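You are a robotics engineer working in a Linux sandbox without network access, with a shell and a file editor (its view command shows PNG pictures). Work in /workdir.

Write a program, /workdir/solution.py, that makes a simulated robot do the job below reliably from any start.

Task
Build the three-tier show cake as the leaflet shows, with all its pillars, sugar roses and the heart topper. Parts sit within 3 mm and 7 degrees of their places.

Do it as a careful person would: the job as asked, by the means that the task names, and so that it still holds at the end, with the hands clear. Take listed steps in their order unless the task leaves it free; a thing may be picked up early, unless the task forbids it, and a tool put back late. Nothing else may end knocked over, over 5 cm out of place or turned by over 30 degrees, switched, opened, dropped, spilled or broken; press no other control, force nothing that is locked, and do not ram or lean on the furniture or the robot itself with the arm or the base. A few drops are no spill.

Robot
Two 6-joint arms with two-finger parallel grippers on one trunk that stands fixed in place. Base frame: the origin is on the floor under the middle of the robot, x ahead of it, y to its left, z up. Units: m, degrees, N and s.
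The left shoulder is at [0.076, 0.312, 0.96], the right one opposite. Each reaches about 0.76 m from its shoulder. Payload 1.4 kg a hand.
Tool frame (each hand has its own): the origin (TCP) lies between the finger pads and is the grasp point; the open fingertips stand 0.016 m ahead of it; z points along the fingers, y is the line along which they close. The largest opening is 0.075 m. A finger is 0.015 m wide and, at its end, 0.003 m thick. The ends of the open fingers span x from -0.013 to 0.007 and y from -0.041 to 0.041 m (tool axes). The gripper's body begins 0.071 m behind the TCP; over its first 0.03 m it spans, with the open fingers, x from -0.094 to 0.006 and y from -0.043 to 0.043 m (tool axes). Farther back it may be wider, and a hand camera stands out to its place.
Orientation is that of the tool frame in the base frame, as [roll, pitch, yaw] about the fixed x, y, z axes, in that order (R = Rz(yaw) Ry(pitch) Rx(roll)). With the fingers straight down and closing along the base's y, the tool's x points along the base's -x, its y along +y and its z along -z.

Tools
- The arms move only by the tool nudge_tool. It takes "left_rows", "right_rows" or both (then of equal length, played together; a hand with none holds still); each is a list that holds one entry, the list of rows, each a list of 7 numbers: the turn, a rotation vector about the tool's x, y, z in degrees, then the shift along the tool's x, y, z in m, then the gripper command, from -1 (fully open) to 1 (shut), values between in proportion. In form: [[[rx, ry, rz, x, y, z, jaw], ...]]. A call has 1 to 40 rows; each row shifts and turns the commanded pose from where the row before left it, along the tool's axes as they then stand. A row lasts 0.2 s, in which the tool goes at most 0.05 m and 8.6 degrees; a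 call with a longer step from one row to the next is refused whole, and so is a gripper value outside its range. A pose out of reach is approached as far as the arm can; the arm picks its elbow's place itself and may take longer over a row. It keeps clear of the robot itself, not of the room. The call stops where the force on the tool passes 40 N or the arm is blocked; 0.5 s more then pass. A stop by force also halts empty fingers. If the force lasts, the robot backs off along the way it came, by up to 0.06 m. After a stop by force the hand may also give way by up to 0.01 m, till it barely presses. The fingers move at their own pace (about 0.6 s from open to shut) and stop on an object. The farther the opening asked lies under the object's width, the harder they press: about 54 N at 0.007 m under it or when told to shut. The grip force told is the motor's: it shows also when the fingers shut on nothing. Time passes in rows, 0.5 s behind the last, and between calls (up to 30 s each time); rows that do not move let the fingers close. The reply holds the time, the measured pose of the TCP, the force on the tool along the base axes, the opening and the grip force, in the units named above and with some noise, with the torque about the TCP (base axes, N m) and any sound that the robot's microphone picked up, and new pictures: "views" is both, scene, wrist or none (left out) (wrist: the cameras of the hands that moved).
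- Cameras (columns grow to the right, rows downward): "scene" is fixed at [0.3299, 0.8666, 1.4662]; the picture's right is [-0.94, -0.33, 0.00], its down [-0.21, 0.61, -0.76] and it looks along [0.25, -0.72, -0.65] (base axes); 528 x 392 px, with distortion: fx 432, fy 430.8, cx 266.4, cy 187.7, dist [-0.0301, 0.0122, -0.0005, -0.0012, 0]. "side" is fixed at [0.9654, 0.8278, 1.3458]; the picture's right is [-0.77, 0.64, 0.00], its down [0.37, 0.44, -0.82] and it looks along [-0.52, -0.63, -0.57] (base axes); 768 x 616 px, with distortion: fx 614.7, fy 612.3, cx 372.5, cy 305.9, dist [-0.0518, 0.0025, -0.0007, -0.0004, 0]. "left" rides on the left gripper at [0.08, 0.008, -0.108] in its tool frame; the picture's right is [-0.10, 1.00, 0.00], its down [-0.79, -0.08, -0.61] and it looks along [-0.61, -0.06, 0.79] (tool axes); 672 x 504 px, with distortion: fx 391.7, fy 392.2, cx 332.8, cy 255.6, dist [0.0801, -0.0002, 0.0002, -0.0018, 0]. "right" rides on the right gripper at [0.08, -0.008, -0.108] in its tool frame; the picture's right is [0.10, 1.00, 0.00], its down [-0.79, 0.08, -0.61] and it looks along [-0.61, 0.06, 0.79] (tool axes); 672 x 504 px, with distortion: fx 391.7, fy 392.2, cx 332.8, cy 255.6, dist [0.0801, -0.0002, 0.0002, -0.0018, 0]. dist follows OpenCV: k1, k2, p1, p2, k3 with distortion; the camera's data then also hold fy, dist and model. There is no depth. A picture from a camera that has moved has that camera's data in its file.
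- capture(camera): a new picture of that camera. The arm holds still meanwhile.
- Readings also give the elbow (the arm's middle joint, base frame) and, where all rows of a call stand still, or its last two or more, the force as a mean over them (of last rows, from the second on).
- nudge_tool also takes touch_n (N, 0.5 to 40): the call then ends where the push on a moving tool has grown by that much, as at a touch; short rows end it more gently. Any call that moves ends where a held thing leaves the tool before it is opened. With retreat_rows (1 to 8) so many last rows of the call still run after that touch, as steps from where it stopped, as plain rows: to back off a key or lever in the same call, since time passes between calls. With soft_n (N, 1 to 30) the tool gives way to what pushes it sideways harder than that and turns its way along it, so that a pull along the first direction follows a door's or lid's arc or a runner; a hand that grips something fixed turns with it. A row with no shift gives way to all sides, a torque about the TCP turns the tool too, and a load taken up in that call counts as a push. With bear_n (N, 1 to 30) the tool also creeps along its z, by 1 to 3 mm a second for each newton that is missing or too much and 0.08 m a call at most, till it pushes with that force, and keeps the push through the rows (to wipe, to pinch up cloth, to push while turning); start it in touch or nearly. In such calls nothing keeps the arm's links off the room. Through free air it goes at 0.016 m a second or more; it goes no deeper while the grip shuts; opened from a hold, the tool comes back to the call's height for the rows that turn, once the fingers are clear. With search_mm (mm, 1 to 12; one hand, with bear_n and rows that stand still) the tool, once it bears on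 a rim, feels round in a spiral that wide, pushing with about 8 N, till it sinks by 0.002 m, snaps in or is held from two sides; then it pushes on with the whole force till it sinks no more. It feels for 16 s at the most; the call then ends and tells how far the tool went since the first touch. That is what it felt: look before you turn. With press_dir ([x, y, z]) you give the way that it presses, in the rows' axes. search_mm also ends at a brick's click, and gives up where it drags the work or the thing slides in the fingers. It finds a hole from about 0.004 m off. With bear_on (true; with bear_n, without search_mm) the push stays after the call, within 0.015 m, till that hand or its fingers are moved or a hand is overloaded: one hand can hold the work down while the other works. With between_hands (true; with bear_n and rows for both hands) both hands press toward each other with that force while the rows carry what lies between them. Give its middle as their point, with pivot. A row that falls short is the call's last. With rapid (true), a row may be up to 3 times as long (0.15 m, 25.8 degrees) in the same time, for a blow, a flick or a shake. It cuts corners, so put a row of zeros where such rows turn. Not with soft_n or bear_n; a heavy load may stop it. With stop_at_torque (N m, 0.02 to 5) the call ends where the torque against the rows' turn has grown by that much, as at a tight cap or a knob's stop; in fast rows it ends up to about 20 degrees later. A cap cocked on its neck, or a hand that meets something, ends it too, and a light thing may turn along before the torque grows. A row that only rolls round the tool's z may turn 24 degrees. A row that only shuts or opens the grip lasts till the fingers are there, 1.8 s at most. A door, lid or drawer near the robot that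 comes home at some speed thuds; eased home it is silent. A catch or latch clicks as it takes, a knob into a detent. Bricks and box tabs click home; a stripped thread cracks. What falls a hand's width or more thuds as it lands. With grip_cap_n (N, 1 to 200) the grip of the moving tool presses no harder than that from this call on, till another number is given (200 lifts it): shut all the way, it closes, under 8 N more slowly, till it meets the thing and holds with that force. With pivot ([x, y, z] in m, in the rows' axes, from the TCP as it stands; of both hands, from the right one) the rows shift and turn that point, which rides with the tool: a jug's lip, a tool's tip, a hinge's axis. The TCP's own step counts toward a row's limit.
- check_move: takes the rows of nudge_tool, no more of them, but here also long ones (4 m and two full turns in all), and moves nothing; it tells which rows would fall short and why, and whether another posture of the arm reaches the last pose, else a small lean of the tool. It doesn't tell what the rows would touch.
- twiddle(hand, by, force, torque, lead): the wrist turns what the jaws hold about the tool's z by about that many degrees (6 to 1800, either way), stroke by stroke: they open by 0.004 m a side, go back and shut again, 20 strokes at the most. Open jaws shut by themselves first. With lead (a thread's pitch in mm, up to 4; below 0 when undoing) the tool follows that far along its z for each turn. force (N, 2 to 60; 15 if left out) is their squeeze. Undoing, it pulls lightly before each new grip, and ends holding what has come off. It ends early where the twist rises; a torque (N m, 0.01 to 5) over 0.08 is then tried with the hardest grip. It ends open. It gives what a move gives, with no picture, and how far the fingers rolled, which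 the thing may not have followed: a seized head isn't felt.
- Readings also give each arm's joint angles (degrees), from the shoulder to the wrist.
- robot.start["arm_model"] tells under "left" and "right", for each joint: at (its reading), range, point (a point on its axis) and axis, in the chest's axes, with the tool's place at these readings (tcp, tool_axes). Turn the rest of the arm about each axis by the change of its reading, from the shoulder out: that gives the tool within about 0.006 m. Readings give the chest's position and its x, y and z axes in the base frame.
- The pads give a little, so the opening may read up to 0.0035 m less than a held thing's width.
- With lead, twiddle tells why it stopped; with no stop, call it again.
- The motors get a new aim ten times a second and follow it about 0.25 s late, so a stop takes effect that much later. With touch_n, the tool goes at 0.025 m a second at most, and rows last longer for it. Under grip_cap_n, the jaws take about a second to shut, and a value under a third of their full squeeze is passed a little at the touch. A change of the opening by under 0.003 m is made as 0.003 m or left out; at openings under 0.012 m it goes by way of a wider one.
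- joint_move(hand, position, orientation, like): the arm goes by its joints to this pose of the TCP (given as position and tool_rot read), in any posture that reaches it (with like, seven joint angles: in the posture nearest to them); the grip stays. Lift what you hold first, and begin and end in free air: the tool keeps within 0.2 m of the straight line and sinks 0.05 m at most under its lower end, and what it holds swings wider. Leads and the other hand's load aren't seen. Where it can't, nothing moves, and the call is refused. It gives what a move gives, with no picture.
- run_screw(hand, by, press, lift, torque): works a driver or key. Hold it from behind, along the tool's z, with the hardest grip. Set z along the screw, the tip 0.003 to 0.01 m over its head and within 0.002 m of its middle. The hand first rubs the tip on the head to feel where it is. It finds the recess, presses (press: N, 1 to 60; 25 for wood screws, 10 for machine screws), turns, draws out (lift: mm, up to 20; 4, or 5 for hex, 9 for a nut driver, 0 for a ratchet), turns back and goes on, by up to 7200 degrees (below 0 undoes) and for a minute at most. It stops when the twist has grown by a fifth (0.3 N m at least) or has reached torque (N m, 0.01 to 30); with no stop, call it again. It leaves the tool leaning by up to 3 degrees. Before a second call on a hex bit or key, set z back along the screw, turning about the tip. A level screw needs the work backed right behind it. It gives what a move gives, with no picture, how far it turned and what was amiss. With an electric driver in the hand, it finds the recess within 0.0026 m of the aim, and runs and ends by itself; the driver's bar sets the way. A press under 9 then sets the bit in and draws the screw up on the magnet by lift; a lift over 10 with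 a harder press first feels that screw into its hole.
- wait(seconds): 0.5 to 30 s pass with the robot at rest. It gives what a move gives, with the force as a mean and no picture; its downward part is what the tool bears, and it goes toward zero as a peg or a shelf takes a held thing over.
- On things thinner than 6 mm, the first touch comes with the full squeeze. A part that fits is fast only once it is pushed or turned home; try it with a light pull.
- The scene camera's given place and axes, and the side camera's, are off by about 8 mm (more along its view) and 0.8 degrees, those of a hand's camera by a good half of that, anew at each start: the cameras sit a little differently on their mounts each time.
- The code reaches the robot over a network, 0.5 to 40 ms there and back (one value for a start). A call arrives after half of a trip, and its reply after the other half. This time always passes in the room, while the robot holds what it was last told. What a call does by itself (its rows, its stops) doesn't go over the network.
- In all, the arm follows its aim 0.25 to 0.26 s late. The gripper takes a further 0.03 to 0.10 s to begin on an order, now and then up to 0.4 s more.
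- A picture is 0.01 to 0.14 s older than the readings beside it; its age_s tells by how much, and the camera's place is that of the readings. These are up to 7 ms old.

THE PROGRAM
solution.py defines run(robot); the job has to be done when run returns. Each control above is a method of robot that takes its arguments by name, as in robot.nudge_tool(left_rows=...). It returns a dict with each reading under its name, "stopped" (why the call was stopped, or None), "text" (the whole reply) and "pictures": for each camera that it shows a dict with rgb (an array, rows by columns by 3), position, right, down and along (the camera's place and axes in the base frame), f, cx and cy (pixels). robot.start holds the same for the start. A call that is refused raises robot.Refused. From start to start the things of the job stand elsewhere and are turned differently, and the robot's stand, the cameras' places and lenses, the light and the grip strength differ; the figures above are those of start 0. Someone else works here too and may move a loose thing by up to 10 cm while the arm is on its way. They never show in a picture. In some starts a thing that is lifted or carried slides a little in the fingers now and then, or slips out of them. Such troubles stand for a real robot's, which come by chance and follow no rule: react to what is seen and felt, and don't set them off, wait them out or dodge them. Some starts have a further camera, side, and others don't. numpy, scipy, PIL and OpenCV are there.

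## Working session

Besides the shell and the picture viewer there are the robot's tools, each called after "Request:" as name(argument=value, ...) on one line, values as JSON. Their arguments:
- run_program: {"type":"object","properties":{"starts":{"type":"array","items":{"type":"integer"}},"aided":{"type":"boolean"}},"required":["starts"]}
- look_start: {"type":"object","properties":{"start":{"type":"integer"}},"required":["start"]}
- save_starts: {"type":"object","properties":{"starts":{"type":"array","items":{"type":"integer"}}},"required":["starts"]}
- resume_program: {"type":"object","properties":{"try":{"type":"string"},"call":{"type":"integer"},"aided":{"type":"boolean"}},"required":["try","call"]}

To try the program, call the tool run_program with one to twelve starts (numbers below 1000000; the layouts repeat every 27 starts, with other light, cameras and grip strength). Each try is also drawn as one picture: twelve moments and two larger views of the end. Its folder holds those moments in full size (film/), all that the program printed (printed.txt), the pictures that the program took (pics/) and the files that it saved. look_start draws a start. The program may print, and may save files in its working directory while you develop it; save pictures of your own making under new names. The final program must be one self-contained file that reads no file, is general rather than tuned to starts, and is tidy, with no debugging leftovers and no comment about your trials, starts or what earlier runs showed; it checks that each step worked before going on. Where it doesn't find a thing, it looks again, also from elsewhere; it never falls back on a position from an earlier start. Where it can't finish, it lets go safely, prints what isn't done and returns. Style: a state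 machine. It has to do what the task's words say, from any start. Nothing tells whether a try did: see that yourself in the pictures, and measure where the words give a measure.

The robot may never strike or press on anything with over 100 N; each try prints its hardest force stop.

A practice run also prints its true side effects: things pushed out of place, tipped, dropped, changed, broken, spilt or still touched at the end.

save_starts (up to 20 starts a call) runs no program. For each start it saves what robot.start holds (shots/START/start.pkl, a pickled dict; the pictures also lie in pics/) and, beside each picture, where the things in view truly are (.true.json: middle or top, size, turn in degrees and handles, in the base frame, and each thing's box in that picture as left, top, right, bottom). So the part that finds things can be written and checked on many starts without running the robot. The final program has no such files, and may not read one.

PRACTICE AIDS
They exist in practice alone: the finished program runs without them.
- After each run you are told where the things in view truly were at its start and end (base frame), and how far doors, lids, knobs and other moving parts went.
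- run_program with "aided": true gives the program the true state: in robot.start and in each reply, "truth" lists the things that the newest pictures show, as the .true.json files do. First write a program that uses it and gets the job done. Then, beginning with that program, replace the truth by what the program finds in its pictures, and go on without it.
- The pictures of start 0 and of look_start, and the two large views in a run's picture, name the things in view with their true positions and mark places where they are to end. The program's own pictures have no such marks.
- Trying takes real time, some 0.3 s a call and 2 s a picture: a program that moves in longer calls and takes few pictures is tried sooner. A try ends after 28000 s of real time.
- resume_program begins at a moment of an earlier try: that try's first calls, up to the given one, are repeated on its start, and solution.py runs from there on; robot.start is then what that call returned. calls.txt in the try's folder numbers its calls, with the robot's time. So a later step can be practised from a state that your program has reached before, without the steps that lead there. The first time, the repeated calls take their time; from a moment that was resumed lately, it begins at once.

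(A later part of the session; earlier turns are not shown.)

```bash
cd /workdir; cat src/80_bench* src/90_build* src/55_things*
```

```text
# ---------------------------------------------------------------- the bench

class Bench:
    """The things on the table as far as the pictures have shown them, and the hands that look at them."""
    GOOD, FAIR = 0.7, 0.52
    STANDING = [spread((shift, shift, 0), (0, 0, angle)) for shift, angle in ((0.4, 0.3), (5, 4), (50, 10))]
    UNKNOWN = [spread((130, 130, 0), (0, 0, 10))]
    HELD = [spread((0.3, 0.1, 0.3), (0.5, 0.8, 0.4)), spread((3, 0.5, 3), (4, 7, 2)), spread((8, 1, 8), (8, 20, 6))]
    SURVEY = [(0.55, 0.1), (0.55, -0.08), (0.53, 0.36), (0.53, -0.33), (0.66, 0.33), (0.66, -0.33), (0.45, 0.2), (0.45, -0.2)]
    FARTHEST, EASY_REACH = 0.655, 0.63
    UNSEEN = fixture(((400, 800), (-600, 600), (0, TABLE / MM + 110)))

    def __init__(self, robot):
        self.belief = belief = Belief()
        self.hands = [Hand(robot, belief, side) for side in ('left', 'right')]
        self.large = Body(belief, 'large tier', None, offset(z=TABLE), ON_TABLE, large_shape())
        self.racks = pillars, flowers = Rack(belief, 'pillar rack', BIG_HOLE), Rack(belief, 'flower rack', SMALL_HOLE)
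        self.medium = Tier(belief, 'medium tier', MEDIUM_SIZE, 3.0, LONG_PILLAR_SPOTS, SHORT_PILLAR_SPOTS)
        self.small = Tier(belief, 'small tier', SMALL_SIZE, 1.6, SHORT_PILLAR_SPOTS, [])
        self.risers = [self.medium.riser, self.small.riser]
        loose = [Pillar(belief, *kind) for kind in [('long pillar', LONG_PILLAR), ('short pillar', SHORT_PILLAR)] * 3]
        loose += [Heart(belief, kind) if kind == 'heart' else Rose(belief, kind)
                  for kind in ('red', 'pink', 'pink', 'yellow', 'heart', 'pink')]
        for part, seat in zip(loose, pillars.seats + flowers.seats):
            part.rest_on(seat, 0.0)
            part.homes = seat.parent.seats
        self.parts = loose + [self.medium, self.small]
        self.latest = {}
        self.missing = [self.large, *self.racks, self.medium, self.small]
        for hand in self.hands:
            fingers = hand.solids()[:2]
            Sight(Picture(robot.start['pictures'][hand.side]), hand.camera, fingers).fit(fingers)

    @property
    def things(self):
        return [self.large, *self.racks, *self.parts]

    @property
    def solids(self):
        return [solid for solid in self.things + self.risers if not any(map(solid.rides_on, self.missing))]

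    def lose(self, thing):
        if thing not in self.missing:
            self.missing.append(thing)

    def write_off(self, part):
        if part.seat:
            part.seat.part = None
        self.parts.remove(part)

    def take(self, part, hand, grip, hold):
        part.ride_in(hand, grip, hold)
        for rack in self.racks:
            rack.show_empty_holes()

    def set_down(self, part, hand, seat):
        hand.load = None
        part.rest_on(seat, yaw_of(inverse(seat.pose) @ part.pose))
        for rack in self.racks:
            rack.show_empty_holes()

    def pose_shown(self, part, hand):
        """Where the hand's latest picture shows a part that may stand proud of its seat; None if it doesn't show there."""
        start = self.belief.snapshot()
        part.loosen(spread((0, 0, 2.5), (1, 1, 0)))
        share, pose = self.latest[hand].fit([part]) or 0.0, part.pose
        self.belief.restore(start)
        return pose if share > self.FAIR else None

    def other(self, hand):
        return self.hands[hand is self.hands[0]]

    def obstacles(self, *but):
        return ROOM + [self.UNSEEN] * bool(self.missing) + [solid for solid in self.things + self.risers if solid not in but]

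    def reach_any(self, hand, goals):
        """Takes an arm to the first of some postures that it has a way to; the other arm makes way if it has to."""
        other = self.other(hand)
        for goal in goals:
            route = plan_route(hand, goal, self.obstacles(hand.load) + other.solids())
            if route is None and not other.load and length(other.angles - other.home) > 0.1 and goal is not hand.home:
                return self.reach_any(other, [other.home]) and self.reach_any(hand, goals)
            if route is not None:
                hand.follow(route)
                return True
        return False

    def travel(self, hand, goal):
        if not self.reach_any(hand, [goal]):
            raise Trouble(f'the {hand.side} arm finds no clear way')

    def overlook(self, hand, pose):
        """Takes the hand to where it is over a pose, and above the loose things wherever they may stand."""
        poses = moved(pose, np.outer(np.arange(20, 150, 10) * MM, UP))
        clear = np.isfinite(strain(hand, poses, hand.opening, self.obstacles() + [self.UNSEEN]))
        return self.reach_any(hand, hand.solve(poses)[clear][:1])

    def view(self, hand, targets, elevations, distance, keep_clear=(), blockers=(), other_eye=None):
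        """Takes the hand's camera to where it sees the targets; tells whether it got to such a place."""
        busy = self.other(hand).solids() if self.other(hand).load else []
        hand.opening = OPEN
        return self.reach_any(hand, plan_views(hand, targets, elevations, distance, self.obstacles() + busy + list(keep_clear),
                                               self.solids + list(blockers), other_eye))

    def way_nearer(self):
        """The shortest clear shift that brings the cake within easy reach, or the one that comes closest."""
        x, y = combinations(range(-120, 1, 5), range(-60, 61, 10)) * MM
        shifts, rim = np.c_[x, y, 0 * x], np.c_[ring_of(BOARD_RADIUS, range(0, 360, 10)), np.full(36, 34 * MM)]
        paths = apply(self.large.pose, rim) + shifts[:, None, None] * np.linspace(0, 1, 6)[:, None, None]
        room = np.min([hull.distance(apply(inverse(solid.pose), paths)).min(2)
                       for solid in (*self.racks, self.medium, self.small) for hull in solid.shape.hulls], 0)
        clear = room.min(1) >= min(room[0, 0] - MM, 8 * MM)
        excess = np.maximum(self.large.pose[0, 3] + x - self.EASY_REACH, 0)
        return shifts[np.argmin(np.where(clear, length(shifts) + 5 * excess, np.inf))]

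    def sight(self, hand):
        picture = hand.picture()
        self.latest[hand] = Sight(picture, hand.camera, self.solids + hand.solids()[:3] + self.other(hand).solids())
        return self.latest[hand]

    def track(self, sight, thing, doubts, enough=GOOD, toll=0.09):
        """Fits a thing with all that it carries, giving it more and more play.

        Tells whether it was made out, or None if the picture doesn't show its place.
        """
        family = [thing] + [part for part in self.parts if part.rides_on(thing) and part is not thing]
        start = best = self.belief.snapshot()
        best_share = self.FAIR
        for rung, doubt in enumerate(doubts):
            self.belief.restore(start)
            thing.loosen(doubt)
            if doubt[5] > 8 * DEG and thing in (self.large, self.medium, self.small):
                sight.fit([thing], round_only=True)
                self.find_turn(sight, family)
            share = sight.fit(family)
            if (share or 0.0) - toll * rung > best_share:
                best, best_share = self.belief.snapshot(), share - toll * rung
            if share is None or share > enough:
                break
        self.belief.restore(best)
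        return None if share is None and rung == 0 else best is not start

    def track_held(self, sight, part):
        return self.track(sight, part, self.HELD, 0.66, 0.12)

    def find_turn(self, sight, family):
        """Turns a cake about its axis to where its holes, its pegs and the parts on it fit best."""
        cake, start, turns = family[0], family[0].value, np.arange(-60, 60, 2.5)
        support = []
        for degrees in turns:
            cake.value = start @ frame(about_z(degrees))
            support.append(sight.support(family))
        cake.value = start @ frame(about_z(turns[np.argmax(np.array(support) - 0.002 * np.abs(turns))]))

    def survey(self, spots):
        """Looks down at places on the table, and again at what was only glimpsed, until nothing is missing."""
        spots = list(spots)
        for _ in range(len(spots) + 6):
            if not self.missing or not spots:
                return
            x, y = spots.pop(0)
            hand = self.hands[int(y < 0)]
            hand = self.other(hand) if hand.load else hand
            if not self.view(hand, np.array([[x, y, TABLE + 0.03]]), (55, 45, 65), 0.4):
                continue
            sight = self.sight(hand)
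            for thing in self.things:
                if not thing.parent and thing not in self.missing and self.in_view(sight, thing) > 0.5:
                    self.track(sight, thing, self.STANDING)
            for thing in list(self.missing):
                glimpse = self.discover(sight, thing, (x, y))
                if glimpse is not None and all(length(glimpse - spot) > 0.06 for spot in [(x, y), *spots]):
                    spots.append(glimpse)

    @staticmethod
    def in_view(sight, thing):
        """Which share of a thing's outline lies in the picture and clear of the arms."""
        points = sight.outline(thing, 7.0).points
        arms = [solid for solid in sight.solids if solid.halo]
        return np.mean(sight.picture.holds(sight.pixels(points)) & ~hidden(sight.eye, points, arms))

    def discover(self, sight, thing, spot):
        """Searches a picture for a missing thing; tells its place if too little of it shows to be sure."""
        start = self.belief.snapshot()
        thing.attach(None, frame(thing.value[:3, :3], (*spot, thing.value[2, 3])), ON_TABLE)
        family = [solid for solid in self.things if solid.rides_on(thing)]
        sight.solids += family
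        glimpse = thing.pose[:2, 3] if self.track(sight, thing, self.UNKNOWN) else None
        if (glimpse is not None and self.in_view(sight, thing) > 0.55
                and np.mean([sight.shares.get(body, 0) > self.FAIR for body in family]) > 0.7):
            self.missing.remove(thing)
            return None
        del sight.solids[-len(family):]
        self.belief.restore(start)
        return glimpse


# ---------------------------------------------------------------- the job

class Builder:
    """The state machine: each state does one step, checks it and names the next state."""
    MOST_TROUBLES, PATIENCE = 7, 60
    PROBES = [(0, 0, 0)] * 2 + [(*spot, 0) for spot in ring_of(2.2 * MM, (90, 270, 0, 180))]

    def __init__(self, robot):
        self.robot, self.bench = robot, Bench(robot)
        bench = self.bench
        steps = (('red rose', bench.large, [CENTRE], LARGE_HEIGHT),
                 ('pink rose', bench.large, ROSE_SPOTS, LARGE_HEIGHT),
                 ('long pillar', bench.large, LONG_PILLAR_SPOTS, LARGE_HEIGHT),
                 ('medium tier', bench.large, [CENTRE], LARGE_HEIGHT + LONG_PILLAR),
                 ('yellow rose', bench.medium, [CENTRE], MEDIUM_HEIGHT),
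                 ('short pillar', bench.medium, SHORT_PILLAR_SPOTS, MEDIUM_HEIGHT),
                 ('small tier', bench.medium, [CENTRE], MEDIUM_HEIGHT + SHORT_PILLAR),
                 ('heart', bench.small, [CENTRE], SMALL_HEIGHT))
        self.seats = [Seat(name, support, spot, height) for name, support, spots, height in steps for spot in spots]
        self.undone = list(self.seats)
        self.plan = self.post = None
        self.misses = self.troubles = self.states_spent = 0
        self.among_parts = False

    def run(self):
        state = self.survey
        while state and self.troubles < 2 * self.MOST_TROUBLES:
            self.states_spent += 1
            try:
                if self.states_spent % self.PATIENCE == 0:
                    raise Trouble('the step makes no headway')
                state = state()
            except (Trouble, self.robot.Refused) as trouble:
                print(trouble)
                self.troubles += 1
                state = self.recover
        print('not done: ' + ', '.join(seat.name for seat in self.undone) if self.undone else 'the cake is built')

    @property
    def hand(self):
        return self.plan.hand

    @property
    def watcher(self):
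        return self.bench.other(self.plan.hand)

    @property
    def part(self):
        return self.plan.part

    @property
    def holding(self):
        return any(hand.load for hand in self.bench.hands)

    @property
    def watching(self):
        """Whether the other hand stands at a post that suits the plan."""
        return (self.post is not None and length(self.watcher.angles - self.post[0]) < 0.05
                and np.less(apart(self.plan.rest(), self.post[1]), (15 * MM, 12)).all())

    @property
    def eyes(self):
        return [self.watcher, self.hand] if self.watching else [self.hand]

    def look(self, thing, *hands):
        """Fits what a thing stands on, and the held part, to a picture of each hand; tells how far the thing has moved."""
        bench, base, expected, found = self.bench, thing.base, thing.pose, []
        for hand in hands:
            sight = bench.sight(hand)
            found.append(bench.track(sight, base, bench.STANDING))
            if self.holding:
                bench.track_held(sight, self.part)
        if False in found and True not in found:
            bench.lose(base)
            raise Trouble(f'the {base.name} is not where it was')
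        return apart(expected, thing.pose)[0]

    def watch(self):
        """The other hand's camera takes up a view of the seat from the side."""
        hand, part, plan = self.hand, self.part, self.plan
        seated = plan.carried(0.0) if hand.load else plan.rest() @ plan.hold
        poses = [moved(seated, (part.peg + part.hover) * UP), seated, part.approach(seated)]
        if not hand.load:
            poses += [part.pose @ plan.grip, part.approach(part.pose @ plan.grip)]
        future = [hand.solids(hand.posture(pose)) for pose in poses]
        heights, elevations, distance = part.side_view
        targets = np.concatenate([apply(plan.rest(part.peg + height * MM), part.peg_tips) for height in heights])
        posted = self.bench.view(self.watcher, targets, elevations, distance, sum(future, []), future[0],
                                 (poses[0] @ hand.camera.value)[:3, 3])
        self.post = (self.watcher.angles, plan.rest()) if posted else None

    def back_off(self):
        """The open hand leaves a part the way that it came."""
        hand, grasp = self.hand, self.hand.tool.pose
        self.among_parts = False
        for share in self.part.stages:
            hand.slide(blend(grasp, self.part.approach(grasp), share))

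    # ------------------------------------------------------------ states: getting ready

    def survey(self):
        bench = self.bench
        bench.survey([thing.pose[:2, 3] for thing in bench.missing if self.plan] + bench.SURVEY)
        if bench.missing:
            raise Trouble('not found: ' + ', '.join(thing.name for thing in bench.missing))
< truncated lines 306-403 >
...t.hover / 3, rounds=4)
        for height, aside in ((part.peg - 6 * MM, probe), (part.peg / 3, plan.centring()), (-1.5 * MM, plan.centring())):
            for _ in range(3):
                hand.slide(moved(plan.carried(height), aside), 4 * MM)
                above = plan.miss(part.pose, height)[:, 2].min()
                if above < 2.5 * MM:
                    break
            if above > 3.5 * MM:
                return self.aim_again
        self.look(plan.seat, self.eyes[0])
        above = plan.miss(part.pose)[:, 2]
        if above.min() > 5 * MM or above.max() > part.peg - MM:
            return self.aim_again
        far = plan.seat.parent is self.bench.large and self.bench.large.pose[0, 3] > self.bench.FARTHEST
        return self.pull if far and not isinstance(part, Tier) else self.release

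    def aim_again(self):
        """The peg stands on something: see where, then lift it off."""
        hand, part, plan = self.hand, self.part, self.plan
        self.misses += 1
        if self.misses == len(self.PROBES):
            raise Trouble(f'the {part.name} does not go in')
        part.loosen(spread((1.5, 0.5, 1.5), (2, 3, 1)))
        hand.tool.loosen(hand.SLACK)
        self.look(plan.seat, *self.eyes)
        hand.slide(moved(hand.tool.pose, -plan.miss(part.pose, part.peg + part.hover)[:, 2].min() * UP), 4 * MM)
        return self.align

    def pull(self):
        """The cake stands too far off for its upper parts: draw it nearer by the part that has just gone in."""
        bench, hand, plan = self.bench, self.hand, self.plan
        shift = bench.way_nearer()
        bench.travel(self.watcher, self.watcher.home)
        start = plan.carried(-1.5 * MM)
        for share in np.linspace(0, 1, int(length(shift) / (25 * MM)) + 2)[1:]:
            before = self.part.pose
            hand.slide(moved(start, share * shift), 4 * MM)
            bench.large.value = moved(bench.large.value, (self.part.pose - before)[:3, 3] * (1, 1, 0))
            bench.large.loosen(bench.STANDING[1])
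            self.look(plan.seat, hand)
        hand.slide(plan.carried(-1.5 * MM), 4 * MM)
        self.watch()
        return self.release

    def release(self):
        hand, part, plan = self.hand, self.part, self.plan
        grasp, hand.burden = hand.tool.pose, 0.0
        if part.weight:
            sinking = (grasp - plan.rest() @ inverse(part.value))[2, 3] - plan.miss(part.pose)[:, 2].min()
            grasp = moved(grasp, -sinking * UP)
            hand.slide(grasp, 4 * MM)
        hand.grip(part.opening)
        self.bench.set_down(part, hand, plan.seat)
        hand.settle(grasp, 1 * MM, 1.5 * MM, rounds=3)
        self.back_off()
        return self.check

    def check(self):
        """Sees whether the part sits on its seat: from where the hands are, else from other places."""
        bench, part, plan = self.bench, self.part, self.plan
        ends, shown = apply(plan.rest(), [(0, 0, 0), (0, 0, part.height)]), None
        for hand, elevations in [(hand, None) for hand in self.eyes] + [(self.watcher, (35, 45, 25)), (self.hand, (15, 25, 35))]:
            if elevations and not bench.view(hand, ends, elevations, part.side_view[2] + 0.04):
                continue
            self.look(part, hand)
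            pose = bench.pose_shown(part, hand)
            if pose is not None and plan.is_met_by(pose):
                if plan.seat in self.undone:
                    self.undone.remove(plan.seat)
                    self.troubles = self.states_spent = 0
                return self.choose
            shown = shown if pose is None else pose
        if shown is None:
            bench.write_off(part)
            raise Trouble(f'the {part.name} is lost')
        part.value = part.value @ inverse(part.pose) @ shown
        raise Trouble(f'the {part.name} does not sit on its place')

    def finish(self):
        for hand in self.bench.hands:
            self.bench.reach_any(hand, [hand.home])

    # ------------------------------------------------------------ states: after a trouble

    def recover(self):
        """A step that fails once is tried again; after that the part goes back, to be taken in another way."""
        for hand in self.bench.hands:
            if hand.astray:
                hand.take_new_aim()
        if self.plan and self.troubles > 1:
            self.plan.shun()
        if self.holding:
            if not self.part.fills(self.hand.gap):
                return self.slipped
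            return self.steady if self.troubles < self.MOST_TROUBLES + 3 else self.let_go
        if self.among_parts:
            self.hand.grip(self.part.opening)
            self.back_off()
            self.bench.lose(self.part.base)
        return self.survey if self.troubles < self.MOST_TROUBLES else self.finish

    def steady(self):
        """Lifts the held part clear and sees anew how it sits in the hand."""
        hand, part, plan = self.hand, self.part, self.plan
        for seat in (plan.origin, plan.seat):
            place = (part.pose - seat.pose)[:3, 3]
            if length(place) < 60 * MM and place[2] < part.lift - 5 * MM:
                hand.slide(moved(hand.tool.pose, (part.lift - place[2]) * UP), 8 * MM)
        part.loosen(self.bench.HELD[1] / 2)
        self.bench.track_held(self.bench.sight(hand), part)
        if self.troubles > 1 and not any(map(plan.origin.rides_on, self.bench.missing)):
            plan.turn_back()
        self.misses = 0
        return self.survey

    def slipped(self):
        """The part has left the fingers; it may have sunk onto the nearer of its two seats."""
        hand, part, plan = self.hand, self.part, self.plan
        if apart(part.pose, plan.origin.pose)[0] < apart(part.pose, plan.seat.pose)[0]:
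            plan.turn_back()
        hand.burden = 0.0
        hand.grip(part.opening)
        self.bench.set_down(part, hand, plan.seat)
        self.back_off()
        return self.check

    def let_go(self):
        """There is no way left to a seat: the part is lowered till it touches, and left there."""
        hand = self.hand
        hand.lower_to_touch(self.part.pose[2, 3] - TABLE)
        hand.burden = 0.0
        hand.grip(OPEN)
        hand.load = None
        self.bench.write_off(self.part)
        self.back_off()
        return self.finish


def run(robot):
    Builder(robot).run()


# ---------------------------------------------------------------- the parts and how they may be held

TABLE = 0.74
OPEN = 75 * MM
ON_TABLE = spread((1, 1, 0), (0, 0, 1))
AZIMUTHS = np.arange(0, 360, 5)


class Part(Body):
    """A thing that goes onto the cake. Its origin lies in the middle of the face that it rests on."""
    symmetry = len(AZIMUTHS)
    peg_spots = [CENTRE]
    weight, least_leeway, regrip_cost, turning_cost = 0.0, 5.0, 8.0, 0.0
    stages, leans = (0.35, 1.0), ()
    hover, tolerance = 7 * MM, 1.5 * MM
    side_view = (2, 9, 17, 26), (25, 15, 35, 5), 0.2
    seat = None
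    play = spread((0.3, 0.3, 0.2), (0.6, 0.6, 0))

    def __init__(self, belief, name):
        super().__init__(belief, name, None, offset(z=TABLE + RISER_HEIGHT * MM), ON_TABLE, self.shape_when(loose=False))
        self.homes, self.shunned = [], {}

    @property
    def is_round(self):
        return self.symmetry == len(AZIMUTHS)

    def rest_on(self, seat, yaw):
        self.seat, seat.part, self.shape = seat, self, self.shape_when(loose=False)
        self.attach(seat.parent, seat.value @ frame(about_z(wrap(yaw, 360 / self.symmetry))), self.play)

    def ride_in(self, hand, grip, hold):
        """The fingers have closed on it at about `grip`; they centre it, and it settles toward `hold`."""
        self.seat.part = self.seat = None
        self.shape, hand.load = self.shape_when(loose=True), self
        local = inverse(hold) @ grip @ inverse(hand.tool.pose) @ self.pose
        local[1, 3] = inverse(hold)[1, 3]
        self.attach(hand.tool, local, spread((0.8, 0.5, 0.8), 1.5))

    def fills(self, gap):
        return abs(gap - self.width) < 9 * MM

    @property
    def peg_tips(self):
        return np.array([(*spot, -self.peg) for spot in self.peg_spots])

    @property
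    def corners(self):
        return np.concatenate([hull.corners for hull in self.shape.hulls] + [self.peg_tips])

    @property
    def lift(self):
        """How high over a seat it travels."""
        return self.peg + 2.5 * self.hover

    def approach(self, grasps):
        """Where the open hand comes from, and goes back to."""
        return moved(grasps, 25 * MM * (UP - grasps[..., :3, 2]))

    def holds(self):
        """The grips as they are once the part has settled between the fingers."""
        return self.grips()[0]

    @staticmethod
    def pinches(tilts, pad, tip_heights):
        """Grips that have the part's axis run through the point `pad` of the tool and the fingertips at a height."""
        rotation = tool_rotation(0.0, tilts)
        position = -rotate(rotation, np.array(pad) * MM)
        position[:, 2] = tip_heights * MM - rotate(rotation, np.array([6.5, 0, 15.5]) * MM)[:, 2]
        return frame(about_z(AZIMUTHS)) @ frame(rotation, position)[:, None]


class Rose(Part):
    peg, squeeze = 22 * MM, 30.0

    def __init__(self, belief, colour):
        self.colour, self.width = colour, (36 if colour == 'red' else 26) * MM
        self.height, self.opening = self.width * 0.73, self.width + 20 * MM
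        super().__init__(belief, colour + ' rose')

    def shape_when(self, loose):
        return rose_shape(self.colour, self.width / MM, loose)

    def grips(self):
        tilts = np.arange(15.0, 76, 4)
        grips = self.pinches(tilts, (-3, 0, 8), self.height / MM - 13.5)
        return grips, np.repeat(((tilts - 42) / 25)[:, None] ** 2, len(AZIMUTHS), 1)


class Pillar(Part):
    peg, width, opening, squeeze = 26 * MM, 24 * MM, 44 * MM, 40.0

    def __init__(self, belief, name, height):
        self.height = height * MM
        super().__init__(belief, name)

    def shape_when(self, loose):
        return pillar_shape(self.height / MM, loose)

    def grips(self):
        tilts, depths = combinations(np.arange(20, 85, 4), (26, 34))
        grips = self.pinches(tilts, (-3, 0, -2), self.height / MM - depths)
        return grips, np.repeat((((tilts - 45) / 25) ** 2 + (34 - depths) / 30)[:, None], len(AZIMUTHS), 1)


class Heart(Part):
    symmetry, peg, width, height, opening, squeeze = 2, 22 * MM, 48 * MM, 55 * MM, 68 * MM, 20.0
    play = spread((0.3, 0.3, 0.2), (0.6, 0.6, 5))

    def shape_when(self, loose):
        return heart_shape(loose)

    def grips(self):
        """By its two edges, from about straight in front or behind."""
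        tilts = np.arange(20.0, 89, 3)
        skew = np.abs(wrap(AZIMUTHS, 180))
        cost = ((tilts[:, None] - 45) / 25) ** 2 + np.where(skew <= 5, (skew / 5) ** 2, np.inf)
        return self.pinches(tilts, (-3, 0, 4), 43.5 - 11.5 * np.cos(tilts * DEG) - 9.5 * np.sin(tilts * DEG)), cost


class Tier(Part):
    symmetry, peg, opening, squeeze = 3, 11 * MM, OPEN, 50.0
    least_leeway, regrip_cost, turning_cost = 6.0, 25.0, 4.0
    pegs_seen, stages, leans = False, (0.45, 0.72, 1.0), (1.5, 3.0, 4.5)
    hover, tolerance = 11 * MM, 2.2 * MM
    side_view = (2, 9), (4, 0, 8, 12), 0.25
    play = spread((0.8, 0.8, 0.3), (0.3, 0.3, 1))

    def __init__(self, belief, name, size, weight, peg_spots, hole_spots):
        self.size, self.weight, self.peg_spots, self.hole_spots = size, weight, peg_spots, hole_spots
        self.height = self.width = size[2] * MM
        super().__init__(belief, name)
        self.riser = Body(belief, 'riser', self, offset(z=-RISER_HEIGHT * MM), spread(), riser_shape())
        self.seat = Seat('riser', self.riser, CENTRE, RISER_HEIGHT)
        self.seat.part, self.homes = self, [self.seat]

    def rest_on(self, seat, yaw):
        super().rest_on(seat, yaw)
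        if seat in self.homes:
            self.attach(None, self.pose, spread((4, 4, 0), (0, 0, 3)))
            self.riser.attach(self, offset(z=-RISER_HEIGHT * MM), spread())

    def ride_in(self, hand, grip, hold):
        if self.riser.parent:
            self.riser.attach(None, self.riser.pose, ON_TABLE)
        super().ride_in(hand, grip, hold)

    def shape_when(self, loose):
        return tier_shape(*self.size, self.peg_spots, self.hole_spots)

    def approach(self, grasps):
        return moved(grasps, -0.7 * self.size[0] * MM * unit(grasps[..., :3, 2] * (1, 1, 0)))

    def bites(self):
        """Grips with one finger flat on the icing and the other under the plate, and how far those dip as they enter."""
        plate, radius, height = self.size
        dips, rolls, sides = combinations(range(2, 17, 2), (-90, 90), np.arange(-2, 3) * (20 if radius > 60 else 5))
        tips = np.sqrt(max(radius - 21, 31) ** 2 - np.maximum(np.abs(sides) - 6, 0) ** 2)
        return frame(tool_rotation(0.0, 90.0, rolls), np.c_[-tips - 15.5, sides, 0 * sides + height / 2] * MM), dips

    def holds(self):
        return frame(about_z(AZIMUTHS)) @ self.bites()[0][:, None]

    def grips(self):
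        """Dipping fingers enter with the upper one clear of the icing, even if the lower one brushes the plate's rim."""
        holds, dips = self.bites()
        rim = apply(inverse(holds), np.c_[ring_of(self.size[0] * MM, AZIMUTHS), 0 * AZIMUTHS])
        rim = np.where(off_finger(rim) < 0, rim[..., 2], 0).min(1)
        dip, pivot = frame(turn(np.outer(dips * DEG, (0, 1, 0)))), holds[:, :3, 3] + np.outer(rim, (1, 0, 0)) - self.height / 2 * UP
        grips = frame(position=pivot) @ dip @ frame(position=-pivot) @ holds
        above = apply(grips, [(0, 0, 15.5 * MM)])[:, 0, 2] + OPEN / 2 * np.cos(dips * DEG) - self.height
        room = above + (OPEN - self.height) / 2 / np.cos(dips * DEG)
        grips = moved(grips, np.outer(np.maximum(room / 2, 2 * MM) - above, UP))
        cost = (dips / 9) ** 2 + (holds[:, 1, 3] / (50 * MM)) ** 2 + (np.maximum(6 * MM - room, 0) / (3 * MM)) ** 2
        beside_caps = off_finger(apply(inverse(self.holds()), self.peg_tips)).min(-1) - Pillar.width / 2
        crowding = np.where(beside_caps > 2 * MM, (np.maximum(8 * MM - beside_caps, 0) / (2.5 * MM)) ** 2, np.inf)
        return frame(about_z(AZIMUTHS)) @ grips[:, None], cost[:, None] + crowding


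class Rack(Body):
    def __init__(self, belief, name, hole):
        super().__init__(belief, name, None, offset(z=TABLE), ON_TABLE, rack_shape(hole, []))
        self.hole = hole
        self.seats = [Seat(name, self, spot, RACK_HEIGHT) for spot in RACK_SPOTS]

    def show_empty_holes(self):
        self.shape = rack_shape(self.hole, [seat.value[:2, 3] for seat in self.seats if not seat.part])


class Seat(Solid):
    """Where a part rests on another thing, and the part that rests there."""

    def __init__(self, name, support, spot, height):
        super().__init__(support, offset(*spot, height * MM), None)
        self.name, self.part = name, None
```

```bash
cd /workdir; cat dev/emu.py dev/wrap.py dev/build.sh dev/tail.sh dev/ov.py; ls runs/019_start204
```

```text
# ================================================================ development: emulated moves (the belief is shifted)
_RNG = [None]; _TODO = {}
def _free(b, thing, pose):
    pts = np.concatenate([apply(pose, h.corners) for h in thing.shape.hulls]); pts[:, 2] = TABLE + .008
    if not (.44 < pose[0, 3] < (.64 if thing is b.large else .68) and abs(pose[1, 3]) < .48): return False
    for o in b.things:
        if not o.parent and o is not thing:
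            q = apply(inverse(moved(o.pose, (0, 0, TABLE - o.pose[2, 3]))), pts); q[:, 2] = .003
            if o.shape.hulls[0].distance(q).min() < -.02: return False
    return True
def _shift(b, thing):
    r = _RNG[0]
    for _ in range(200):
        a, d = r.uniform(0, 6.283), r.uniform(.04, .1); pose = moved(thing.value, (d * np.cos(a), d * np.sin(a), 0)) @ frame(about_z(r.uniform(-12, 12)))
        if _free(b, thing, pose):
            _log('   EMU', thing.name, 'really lies off by', _r((thing.value - pose)[:2, 3], d=0)); print('emu', thing.name, _r((thing.value - pose)[:2, 3], d=0)); thing.value = pose; return
def _emu(name):
    f = getattr(Builder, name)
    def g(self):
        b = self.bench
        if _RNG[0] is None:
            _RNG[0] = r = np.random.default_rng(int(abs(np.sum(self.robot.start['left_position'])) * 1e6))
            _TODO.update({(int(r.choice([0, 0, 1, 4])), str(r.choice(['choose', 'carry', 'carry']))): b.large})
            _TODO.update({(int(r.choice([2, 3, 8])), 'choose'): b.racks[1], (int(r.choice([5, 9])), 'choose'): b.racks[0], (7, 'choose'): b.medium, (12, 'reach' if r.random() < .5 else 'choose'): b.small})
        thing = _TODO.pop((14 - len(self.undone), name), None)
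        if thing: _shift(b, thing)
        return f(self)
    setattr(Builder, name, g)
for _n in ('choose', 'carry', 'reach'): _emu(_n)


# ================================================================ development wrapper
import time as _time, pickle as _pickle, traceback as _tb, os as _os
_os.makedirs('snap', exist_ok=True); _LOG = open('log.txt', 'w'); _T0 = _time.time(); _REC = []; _N = dict(pic=0, call=0, ov=0); _B = [None]; _TRUTH = [[]]
def _log(*a):
    print(*a, file=_LOG, flush=True)
def _r(v, k=1000, d=1):
    return np.round(np.asarray(v, float) * k, d).tolist()
class _Robot:
    def __init__(self, robot):
        self._robot, self.start, self.Refused = robot, robot.start, robot.Refused
        _REC.append(('start', {}, self._pack(robot.start)))
    def _pack(self, r):
        r = dict(r)
        r['pictures'] = {k: dict(v, rgb=cv2.imencode('.png', np.asarray(v['rgb']))[1] if k in ('left', 'right') and not _REC else None) for k, v in (r.get('pictures') or {}).items()}
        return r
    def __getattr__(self, name):
        def call(**kw):
            r = getattr(self._robot, name)(**kw); _N['call'] += 1
            _REC.append((name, kw, self._pack(r)))
            if name == 'capture': _N['pic'] += 1
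            if r.get('truth'): _TRUTH[0] = r['truth']
            if 'out of reach' in r.get('text', ''): _log('   REACH', r['text'][-200:])
            if r.get('stopped'): _log('   STOPPED', r['stopped'])
            for k in r:
                if 'sound' in k and r[k]: _log('   SOUND', r[k])
            return r
        return call
def _overlay(sight, bodies, name):
    im = (255 * (sight.picture.rgb / 255.) ** .75).astype(np.uint8)
    for b in bodies:
        for p in sight.pixels(sight.edges(b, 6.0).points):
            cv2.circle(im, (int(round(p[0] * 4)), int(round(p[1] * 4))), 3, (0, 255, 0), -1, cv2.LINE_AA, 2)
    _os.makedirs('ov', exist_ok=True)
    cv2.imwrite(name, im[::-1, ::-1, ::-1], [cv2.IMWRITE_JPEG_QUALITY, 88])
_fit0, _track0, _play0, _settle0 = Sight.fit, Bench.track, Hand.play, Hand.settle
_SH = []
def _fit(self, bodies, **kw):
    s = _fit0(self, bodies, **kw); _SH.append(('r' if kw else '') + '%.2f' % (s or 0)); return s
class _Pickler(_pickle.Pickler):
    def persistent_id(self, o):
        if isinstance(o, type) and globals().get(o.__name__) is o: return o.__name__
        if isinstance(o, _Robot): return 'robot'
        if isinstance(o, Picture): return 'picture'
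        if callable(o) and not isinstance(o, type) and getattr(o, '__module__', None) == _log.__module__: return 'robot'
def _dumps(o):
    import io; f = io.BytesIO(); _Pickler(f).dump(o); return f.getvalue()
def _track(self, sight, thing, doubts, *more):
    before = _dumps((self, sight, thing, doubts, more, _B[0]))
    del _SH[:]; t = _time.time(); rel0 = inverse(sight.camera.pose) @ thing.pose
    ok = _track0(self, sight, thing, doubts, *more)
    if (len(_SH) > 1 or ok is False or thing.parent) and _N['pic'] > 4:
        import gzip; _os.makedirs('snap', exist_ok=True); gzip.open(f'snap/{_N["pic"]:03d}{"h" if thing.parent else "s"}.gz', 'wb', 1).write(before)
    d, a = apart(rel0, inverse(sight.camera.pose) @ thing.pose); side = 'LR'[sight.camera is self.hands[1].camera]
    extra = ''
    if thing.parent: extra = ' inhand %s lean %.1f' % (_r(thing.value[:3, 3]), lean_of(thing.pose))
    low = [(b.name, round(float(v), 2)) for b, v in sight.shares.items() if v < .55]
    _log(f'   pic{_N["pic"]} {side} {thing.name}: {"ok" if ok else "unseen" if ok is None else "FAIL"} {" ".join(_SH)} moved {d*1e3:.1f}mm {a:.1f}deg at {_r(thing.pose[:3,3])} yaw {yaw_of(thing.pose):.1f}{extra} {low or ""} {_time.time()-t:.1f}s')
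    sight.drawn = getattr(sight, 'drawn', []) + [b for b in self.things if b.rides_on(thing) and ok]
    _overlay(sight, sight.drawn, f'ov/{_N["pic"]:03d}.jpg')
    return ok
def _play(self, poses, **kw):
    try: _play0(self, poses, **kw)
    finally: _log(f'      c{_N["call"]} {self.side[0].upper()} rows {len(poses)} at {_r(self.tool.pose[:3,3])} lead {_r(self.command[:3,3]-self.reading[:3,3])} gap {self.gap*1e3:.1f} bias {_r(self.bias,57.3,1)[1:4]}')
def _settle(self, goal, *a, **kw):
    n = _N['call']; _settle0(self, goal, *a, **kw)
    _log(f'    settle {_N["call"]-n} calls miss {_r(goal[:3,3]-self.tool.pose[:3,3])} {apart(goal,self.tool.pose)[1]:.1f}deg')
_sits0 = Bench.pose_shown
def _sits(self, part, hand):
    del _SH[:]; pose = _sits0(self, part, hand); plan = _B[0].plan; place = inverse(plan.rest()) @ (part.pose if pose is None else pose)
    ok = pose is not None and plan.is_met_by(pose)
    if not ok:
        import gzip; gzip.open(f'snap/{_N["pic"]:03d}c.gz', 'wb', 1).write(_dumps((self, self.latest[hand], part, None, None, _B[0])))
    _log(f'   sits {part.name} {hand.side} {ok} {_SH} off {_r(place[:3,3])} lean {lean_of(place):.1f} yaw {wrap(yaw_of(place), 360 / part.symmetry):.1f}'); return pose
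Bench.pose_shown = _sits
Sight.fit, Bench.track, Hand.play, Hand.settle = _fit, _track, _play, _settle
def _wrap_state(name):
    f = getattr(Builder, name)
    def g(self, *a):
        _B[0] = self; p = self.plan
        _log(f'== {name} [{_time.time()-_T0:.0f}s c{_N["call"]}]', (f'{p.part.name} {p.hand.side} tilt {np.degrees(np.arccos(-p.grip[2,2])):.0f} cost {p.cost:.1f} seat {p.seat.name}' if p and name == 'reach' else ''), *a)
        try: out = f(self, *a)
        except Trouble as e: _log('   TROUBLE', e); raise
        if p and _TRUTH[0] and name in ('lift', 'align', 'insert', 'release', 'grasp'):
            c = [t for t in _TRUTH[0] if t['name'].split()[0] == p.part.name.split()[0]]
            if c:
                t = min(c, key=lambda t: length(np.array(t['centre'][:2]) - p.part.pose[:2, 3])); _log('    truth', t['centre'], t.get('yaw'), 'tilt', t.get('tilt'), t.get('foot_top_z'))
        return out
    g.__name__ = name; setattr(Builder, name, g)
for _n in [n for n, f in vars(Builder).items() if callable(f) and not isinstance(f, staticmethod) and f.__code__.co_argcount == 1 and n not in ('__init__', 'run', 'watch', 'back_off')]:
    _wrap_state(_n)
_run0 = run
def run(robot):
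    try: _run0(_Robot(robot))
    except Exception:
        _log(_tb.format_exc()); print(_tb.format_exc()[-600:])
    finally:
        _pickle.dump(_REC, open('rec.pkl', 'wb'))
        done = 14 - len(_B[0].undone) if _B[0] else 0
        _log('END', done); print(f'placed {done}/14, {_N["call"]} calls, {_N["pic"]} pictures, {_time.time()-_T0:.0f} s')
#!/bin/bash
# build.sh [extra files]: concatenates src into solution.py (drops the ~ marks of fitted numbers)
cd /workdir; cat src/*.py "$@" | sed -E 's/~(-?[0-9]+\.[0-9]+)/\1/g' > solution.py
#!/bin/bash
# tail.sh run(e.g. 13_1) pattern [filter] [nth last]: log from the last match of pattern on
f=/workdir/runs/$(printf %03d $((10#${1%_*})))_start${1#*_}/log.txt; n=$(grep -n "$2" $f | tail -${4:-1} | head -1 | cut -d: -f1); tail -n +$n $f | grep -v "${3:-^$}" | sed -E 's/ [0-9.]+s$//; s/^ +/ /; s/\.0([],])/\1/g; s/, /,/g' | cut -c1-165
import sys,cv2,numpy as np
# ov.py run cols scale n n n ...
run,cols,scale=sys.argv[1],int(sys.argv[2]),float(sys.argv[3]); import glob
d='/workdir/runs/%03d_start%s'%(int(run.split('_')[0]),run.split('_')[1]) if not run.startswith('tmp') else '/workdir/'+run
ims=[]
for n in sys.argv[4:]:
    n,_,box=n.partition(':'); im=cv2.imread(f'{d}/ov/{int(n):03d}.jpg')
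    if box: x0,y0,x1,y1=map(int,box.split(',')); im=im[y0:y1,x0:x1]
    im=cv2.resize(im,None,fx=scale,fy=scale,interpolation=cv2.INTER_AREA if scale<1 else cv2.INTER_CUBIC); cv2.putText(im,n,(4,16),0,.55,(0,255,255),2); ims.append(im)
w=max(i.shape[1] for i in ims);h=max(i.shape[0] for i in ims); cols=min(cols,len(ims))
W=np.zeros((h*((len(ims)+cols-1)//cols),w*cols,3),np.uint8)
for k,i in enumerate(ims): W[(k//cols)*h:(k//cols)*h+i.shape[0],(k%cols)*w:(k%cols)*w+i.shape[1]]=i
cv2.imwrite('/workdir/tmp/o.png',W)
calls.txt
film
film.png
log.txt
ov
pics
printed.txt
rec.pkl
snap
solution.py
```

```bash
cd /workdir; sed -n '/states: getting ready/,/def aim_again/p' src/90_build.py
```

```text
    # ------------------------------------------------------------ states: getting ready

    def survey(self):
        bench = self.bench
        bench.survey([thing.pose[:2, 3] for thing in bench.missing if self.plan] + bench.SURVEY)
        if bench.missing:
            raise Trouble('not found: ' + ', '.join(thing.name for thing in bench.missing))
        return self.carry if self.holding else self.choose

    def choose(self):
        bench = self.bench
        if not self.undone or self.troubles >= self.MOST_TROUBLES:
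            return self.finish
        seat = self.undone[0]
        parts = [seat.part] if seat.part else [part for part in bench.parts if part.name == seat.name and part.seat in part.homes]
        if not parts:
            return self.finish
        plans = [plan_transfer(bench.hands, part, seat, bench.obstacles(part)) for part in parts]
        self.plan = min(plans, key=lambda plan: plan.cost)
        if not np.isfinite(self.plan.cost):
            raise Trouble(f'no hand can bring the {seat.name} to its place')
        return self.find_pegs if self.part is bench.small and not bench.small.pegs_seen else self.post_watcher

    def find_pegs(self):
        """The small tier's turn shows only in its pegs, from nearly level with the table."""
        bench, tier = self.bench, self.part
        hand = bench.hands[int(tier.pose[1, 3] < 0)]
        ring = apply(tier.pose, np.c_[ring_of(length(np.array(tier.peg_spots[0])), range(0, 360, 20)), np.full(18, -7 * MM)])
        if not bench.view(hand, ring, (4, 2, 6, 9), 0.19):
            raise Trouble('there is no view of the pegs')
        tier.pegs_seen = bench.track(bench.sight(hand), tier, [spread((2, 2, 0), (0, 0, 30))])
        if not tier.pegs_seen:
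            bench.lose(tier)
            raise Trouble('the small tier is not where it was')
        return self.choose

    def post_watcher(self):
        """The other hand goes to its post now, unless the part stands on its side of the table."""
        self.post = None
        if self.watcher.chain.points[0, 1] * self.part.pose[1, 3] > 0.02:
            return self.reach
        self.watch()
        return self.choose if self.watching and self.look(self.plan.seat, self.watcher) > 15 * MM else self.reach

    # ------------------------------------------------------------ states: moving a part

    def reach(self):
        hand, part = self.hand, self.part
        hand.opening = part.opening
        if self.bench.overlook(hand, part.approach(part.pose @ self.plan.grip)) and self.look(part, hand) > 15 * MM:
            return self.choose
        self.bench.travel(hand, hand.posture(part.approach(part.pose @ self.plan.grip)))
        return self.choose if self.look(part, hand) > 15 * MM else self.grasp

    def grasp(self):
        hand, part, plan = self.hand, self.part, self.plan
        for share in (0.0, *part.stages):
            grasp, tolerance = part.pose @ plan.grip, 1.2 * MM if share else 2.5 * MM
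            hand.settle(blend(part.approach(grasp), grasp, share), tolerance, tolerance, rounds=4)
            self.among_parts = True
            if share and self.look(part, hand) > 15 * MM:
                raise Trouble(f'the {part.name} has moved')
        hand.settle(part.pose @ plan.grip, 1.2 * MM, rounds=3)
        hand.grip(0.0, part.squeeze)
        if not part.fills(hand.gap):
            raise Trouble(f'the fingers missed the {part.name}')
        self.bench.take(part, hand, plan.grip, plan.hold)
        return self.lift

    def lift(self):
        hand, part = self.hand, self.part
        hand.burden = part.weight
        start = moved(hand.tool.pose, (self.plan.origin.pose - part.pose)[2, 3] * UP)
        hand.slide(moved(start, 0.5 * part.peg * UP), 8 * MM)
        hand.settle(moved(start, part.lift * UP), 4 * MM, 5 * MM, 8 * MM, rounds=3)
        if not (part.fills(hand.gap) and self.bench.track_held(self.bench.sight(hand), part)):
            raise Trouble(f'the {part.name} is not to be seen in the hand')
        self.misses = 0
        return self.carry

    def carry(self):
        hand, part, plan = self.hand, self.part, self.plan
        plan.adapt(self.bench.obstacles(part))
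        self.bench.travel(hand, hand.posture(plan.carried(part.lift)))
        if not self.watching:
            self.watch()
        return self.align

    def align(self):
        hand, part, plan = self.hand, self.part, self.plan
        height = part.peg + part.hover
        for attempt in range(7):
            if self.look(plan.seat, *self.eyes) > 15 * MM:
                return self.carry
            miss = plan.miss(part.pose, height)
            allowed = part.tolerance * max(1, attempt / 3)
            if length(miss[:, :2]).max() < allowed and abs(miss[:, 2].min()) < 3 * allowed:
                return self.insert
            hand.settle(plan.carried(height), 0.7 * allowed, 1.5 * allowed, rounds=4)
        raise Trouble(f'the {part.name} does not come to rest over its place')

    def insert(self):
        hand, part, plan = self.hand, self.part, self.plan
        probe = self.PROBES[self.misses]
        hand.settle(moved(plan.carried(part.peg + part.hover / 2), probe), 0.6 * part.tolerance, part.hover / 3, rounds=4)
        for height, aside in ((part.peg - 6 * MM, probe), (part.peg / 3, plan.centring()), (-1.5 * MM, plan.centring())):
            for _ in range(3):
                hand.slide(moved(plan.carried(height), aside), 4 * MM)
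                above = plan.miss(part.pose, height)[:, 2].min()
                if above < 2.5 * MM:
                    break
            if above > 3.5 * MM:
                return self.aim_again
        self.look(plan.seat, self.eyes[0])
        above = plan.miss(part.pose)[:, 2]
        if above.min() > 5 * MM or above.max() > part.peg - MM:
            return self.aim_again
        far = plan.seat.parent is self.bench.large and self.bench.large.pose[0, 3] > self.bench.FARTHEST
        return self.pull if far and not isinstance(part, Tier) else self.release

    def aim_again(self):
```

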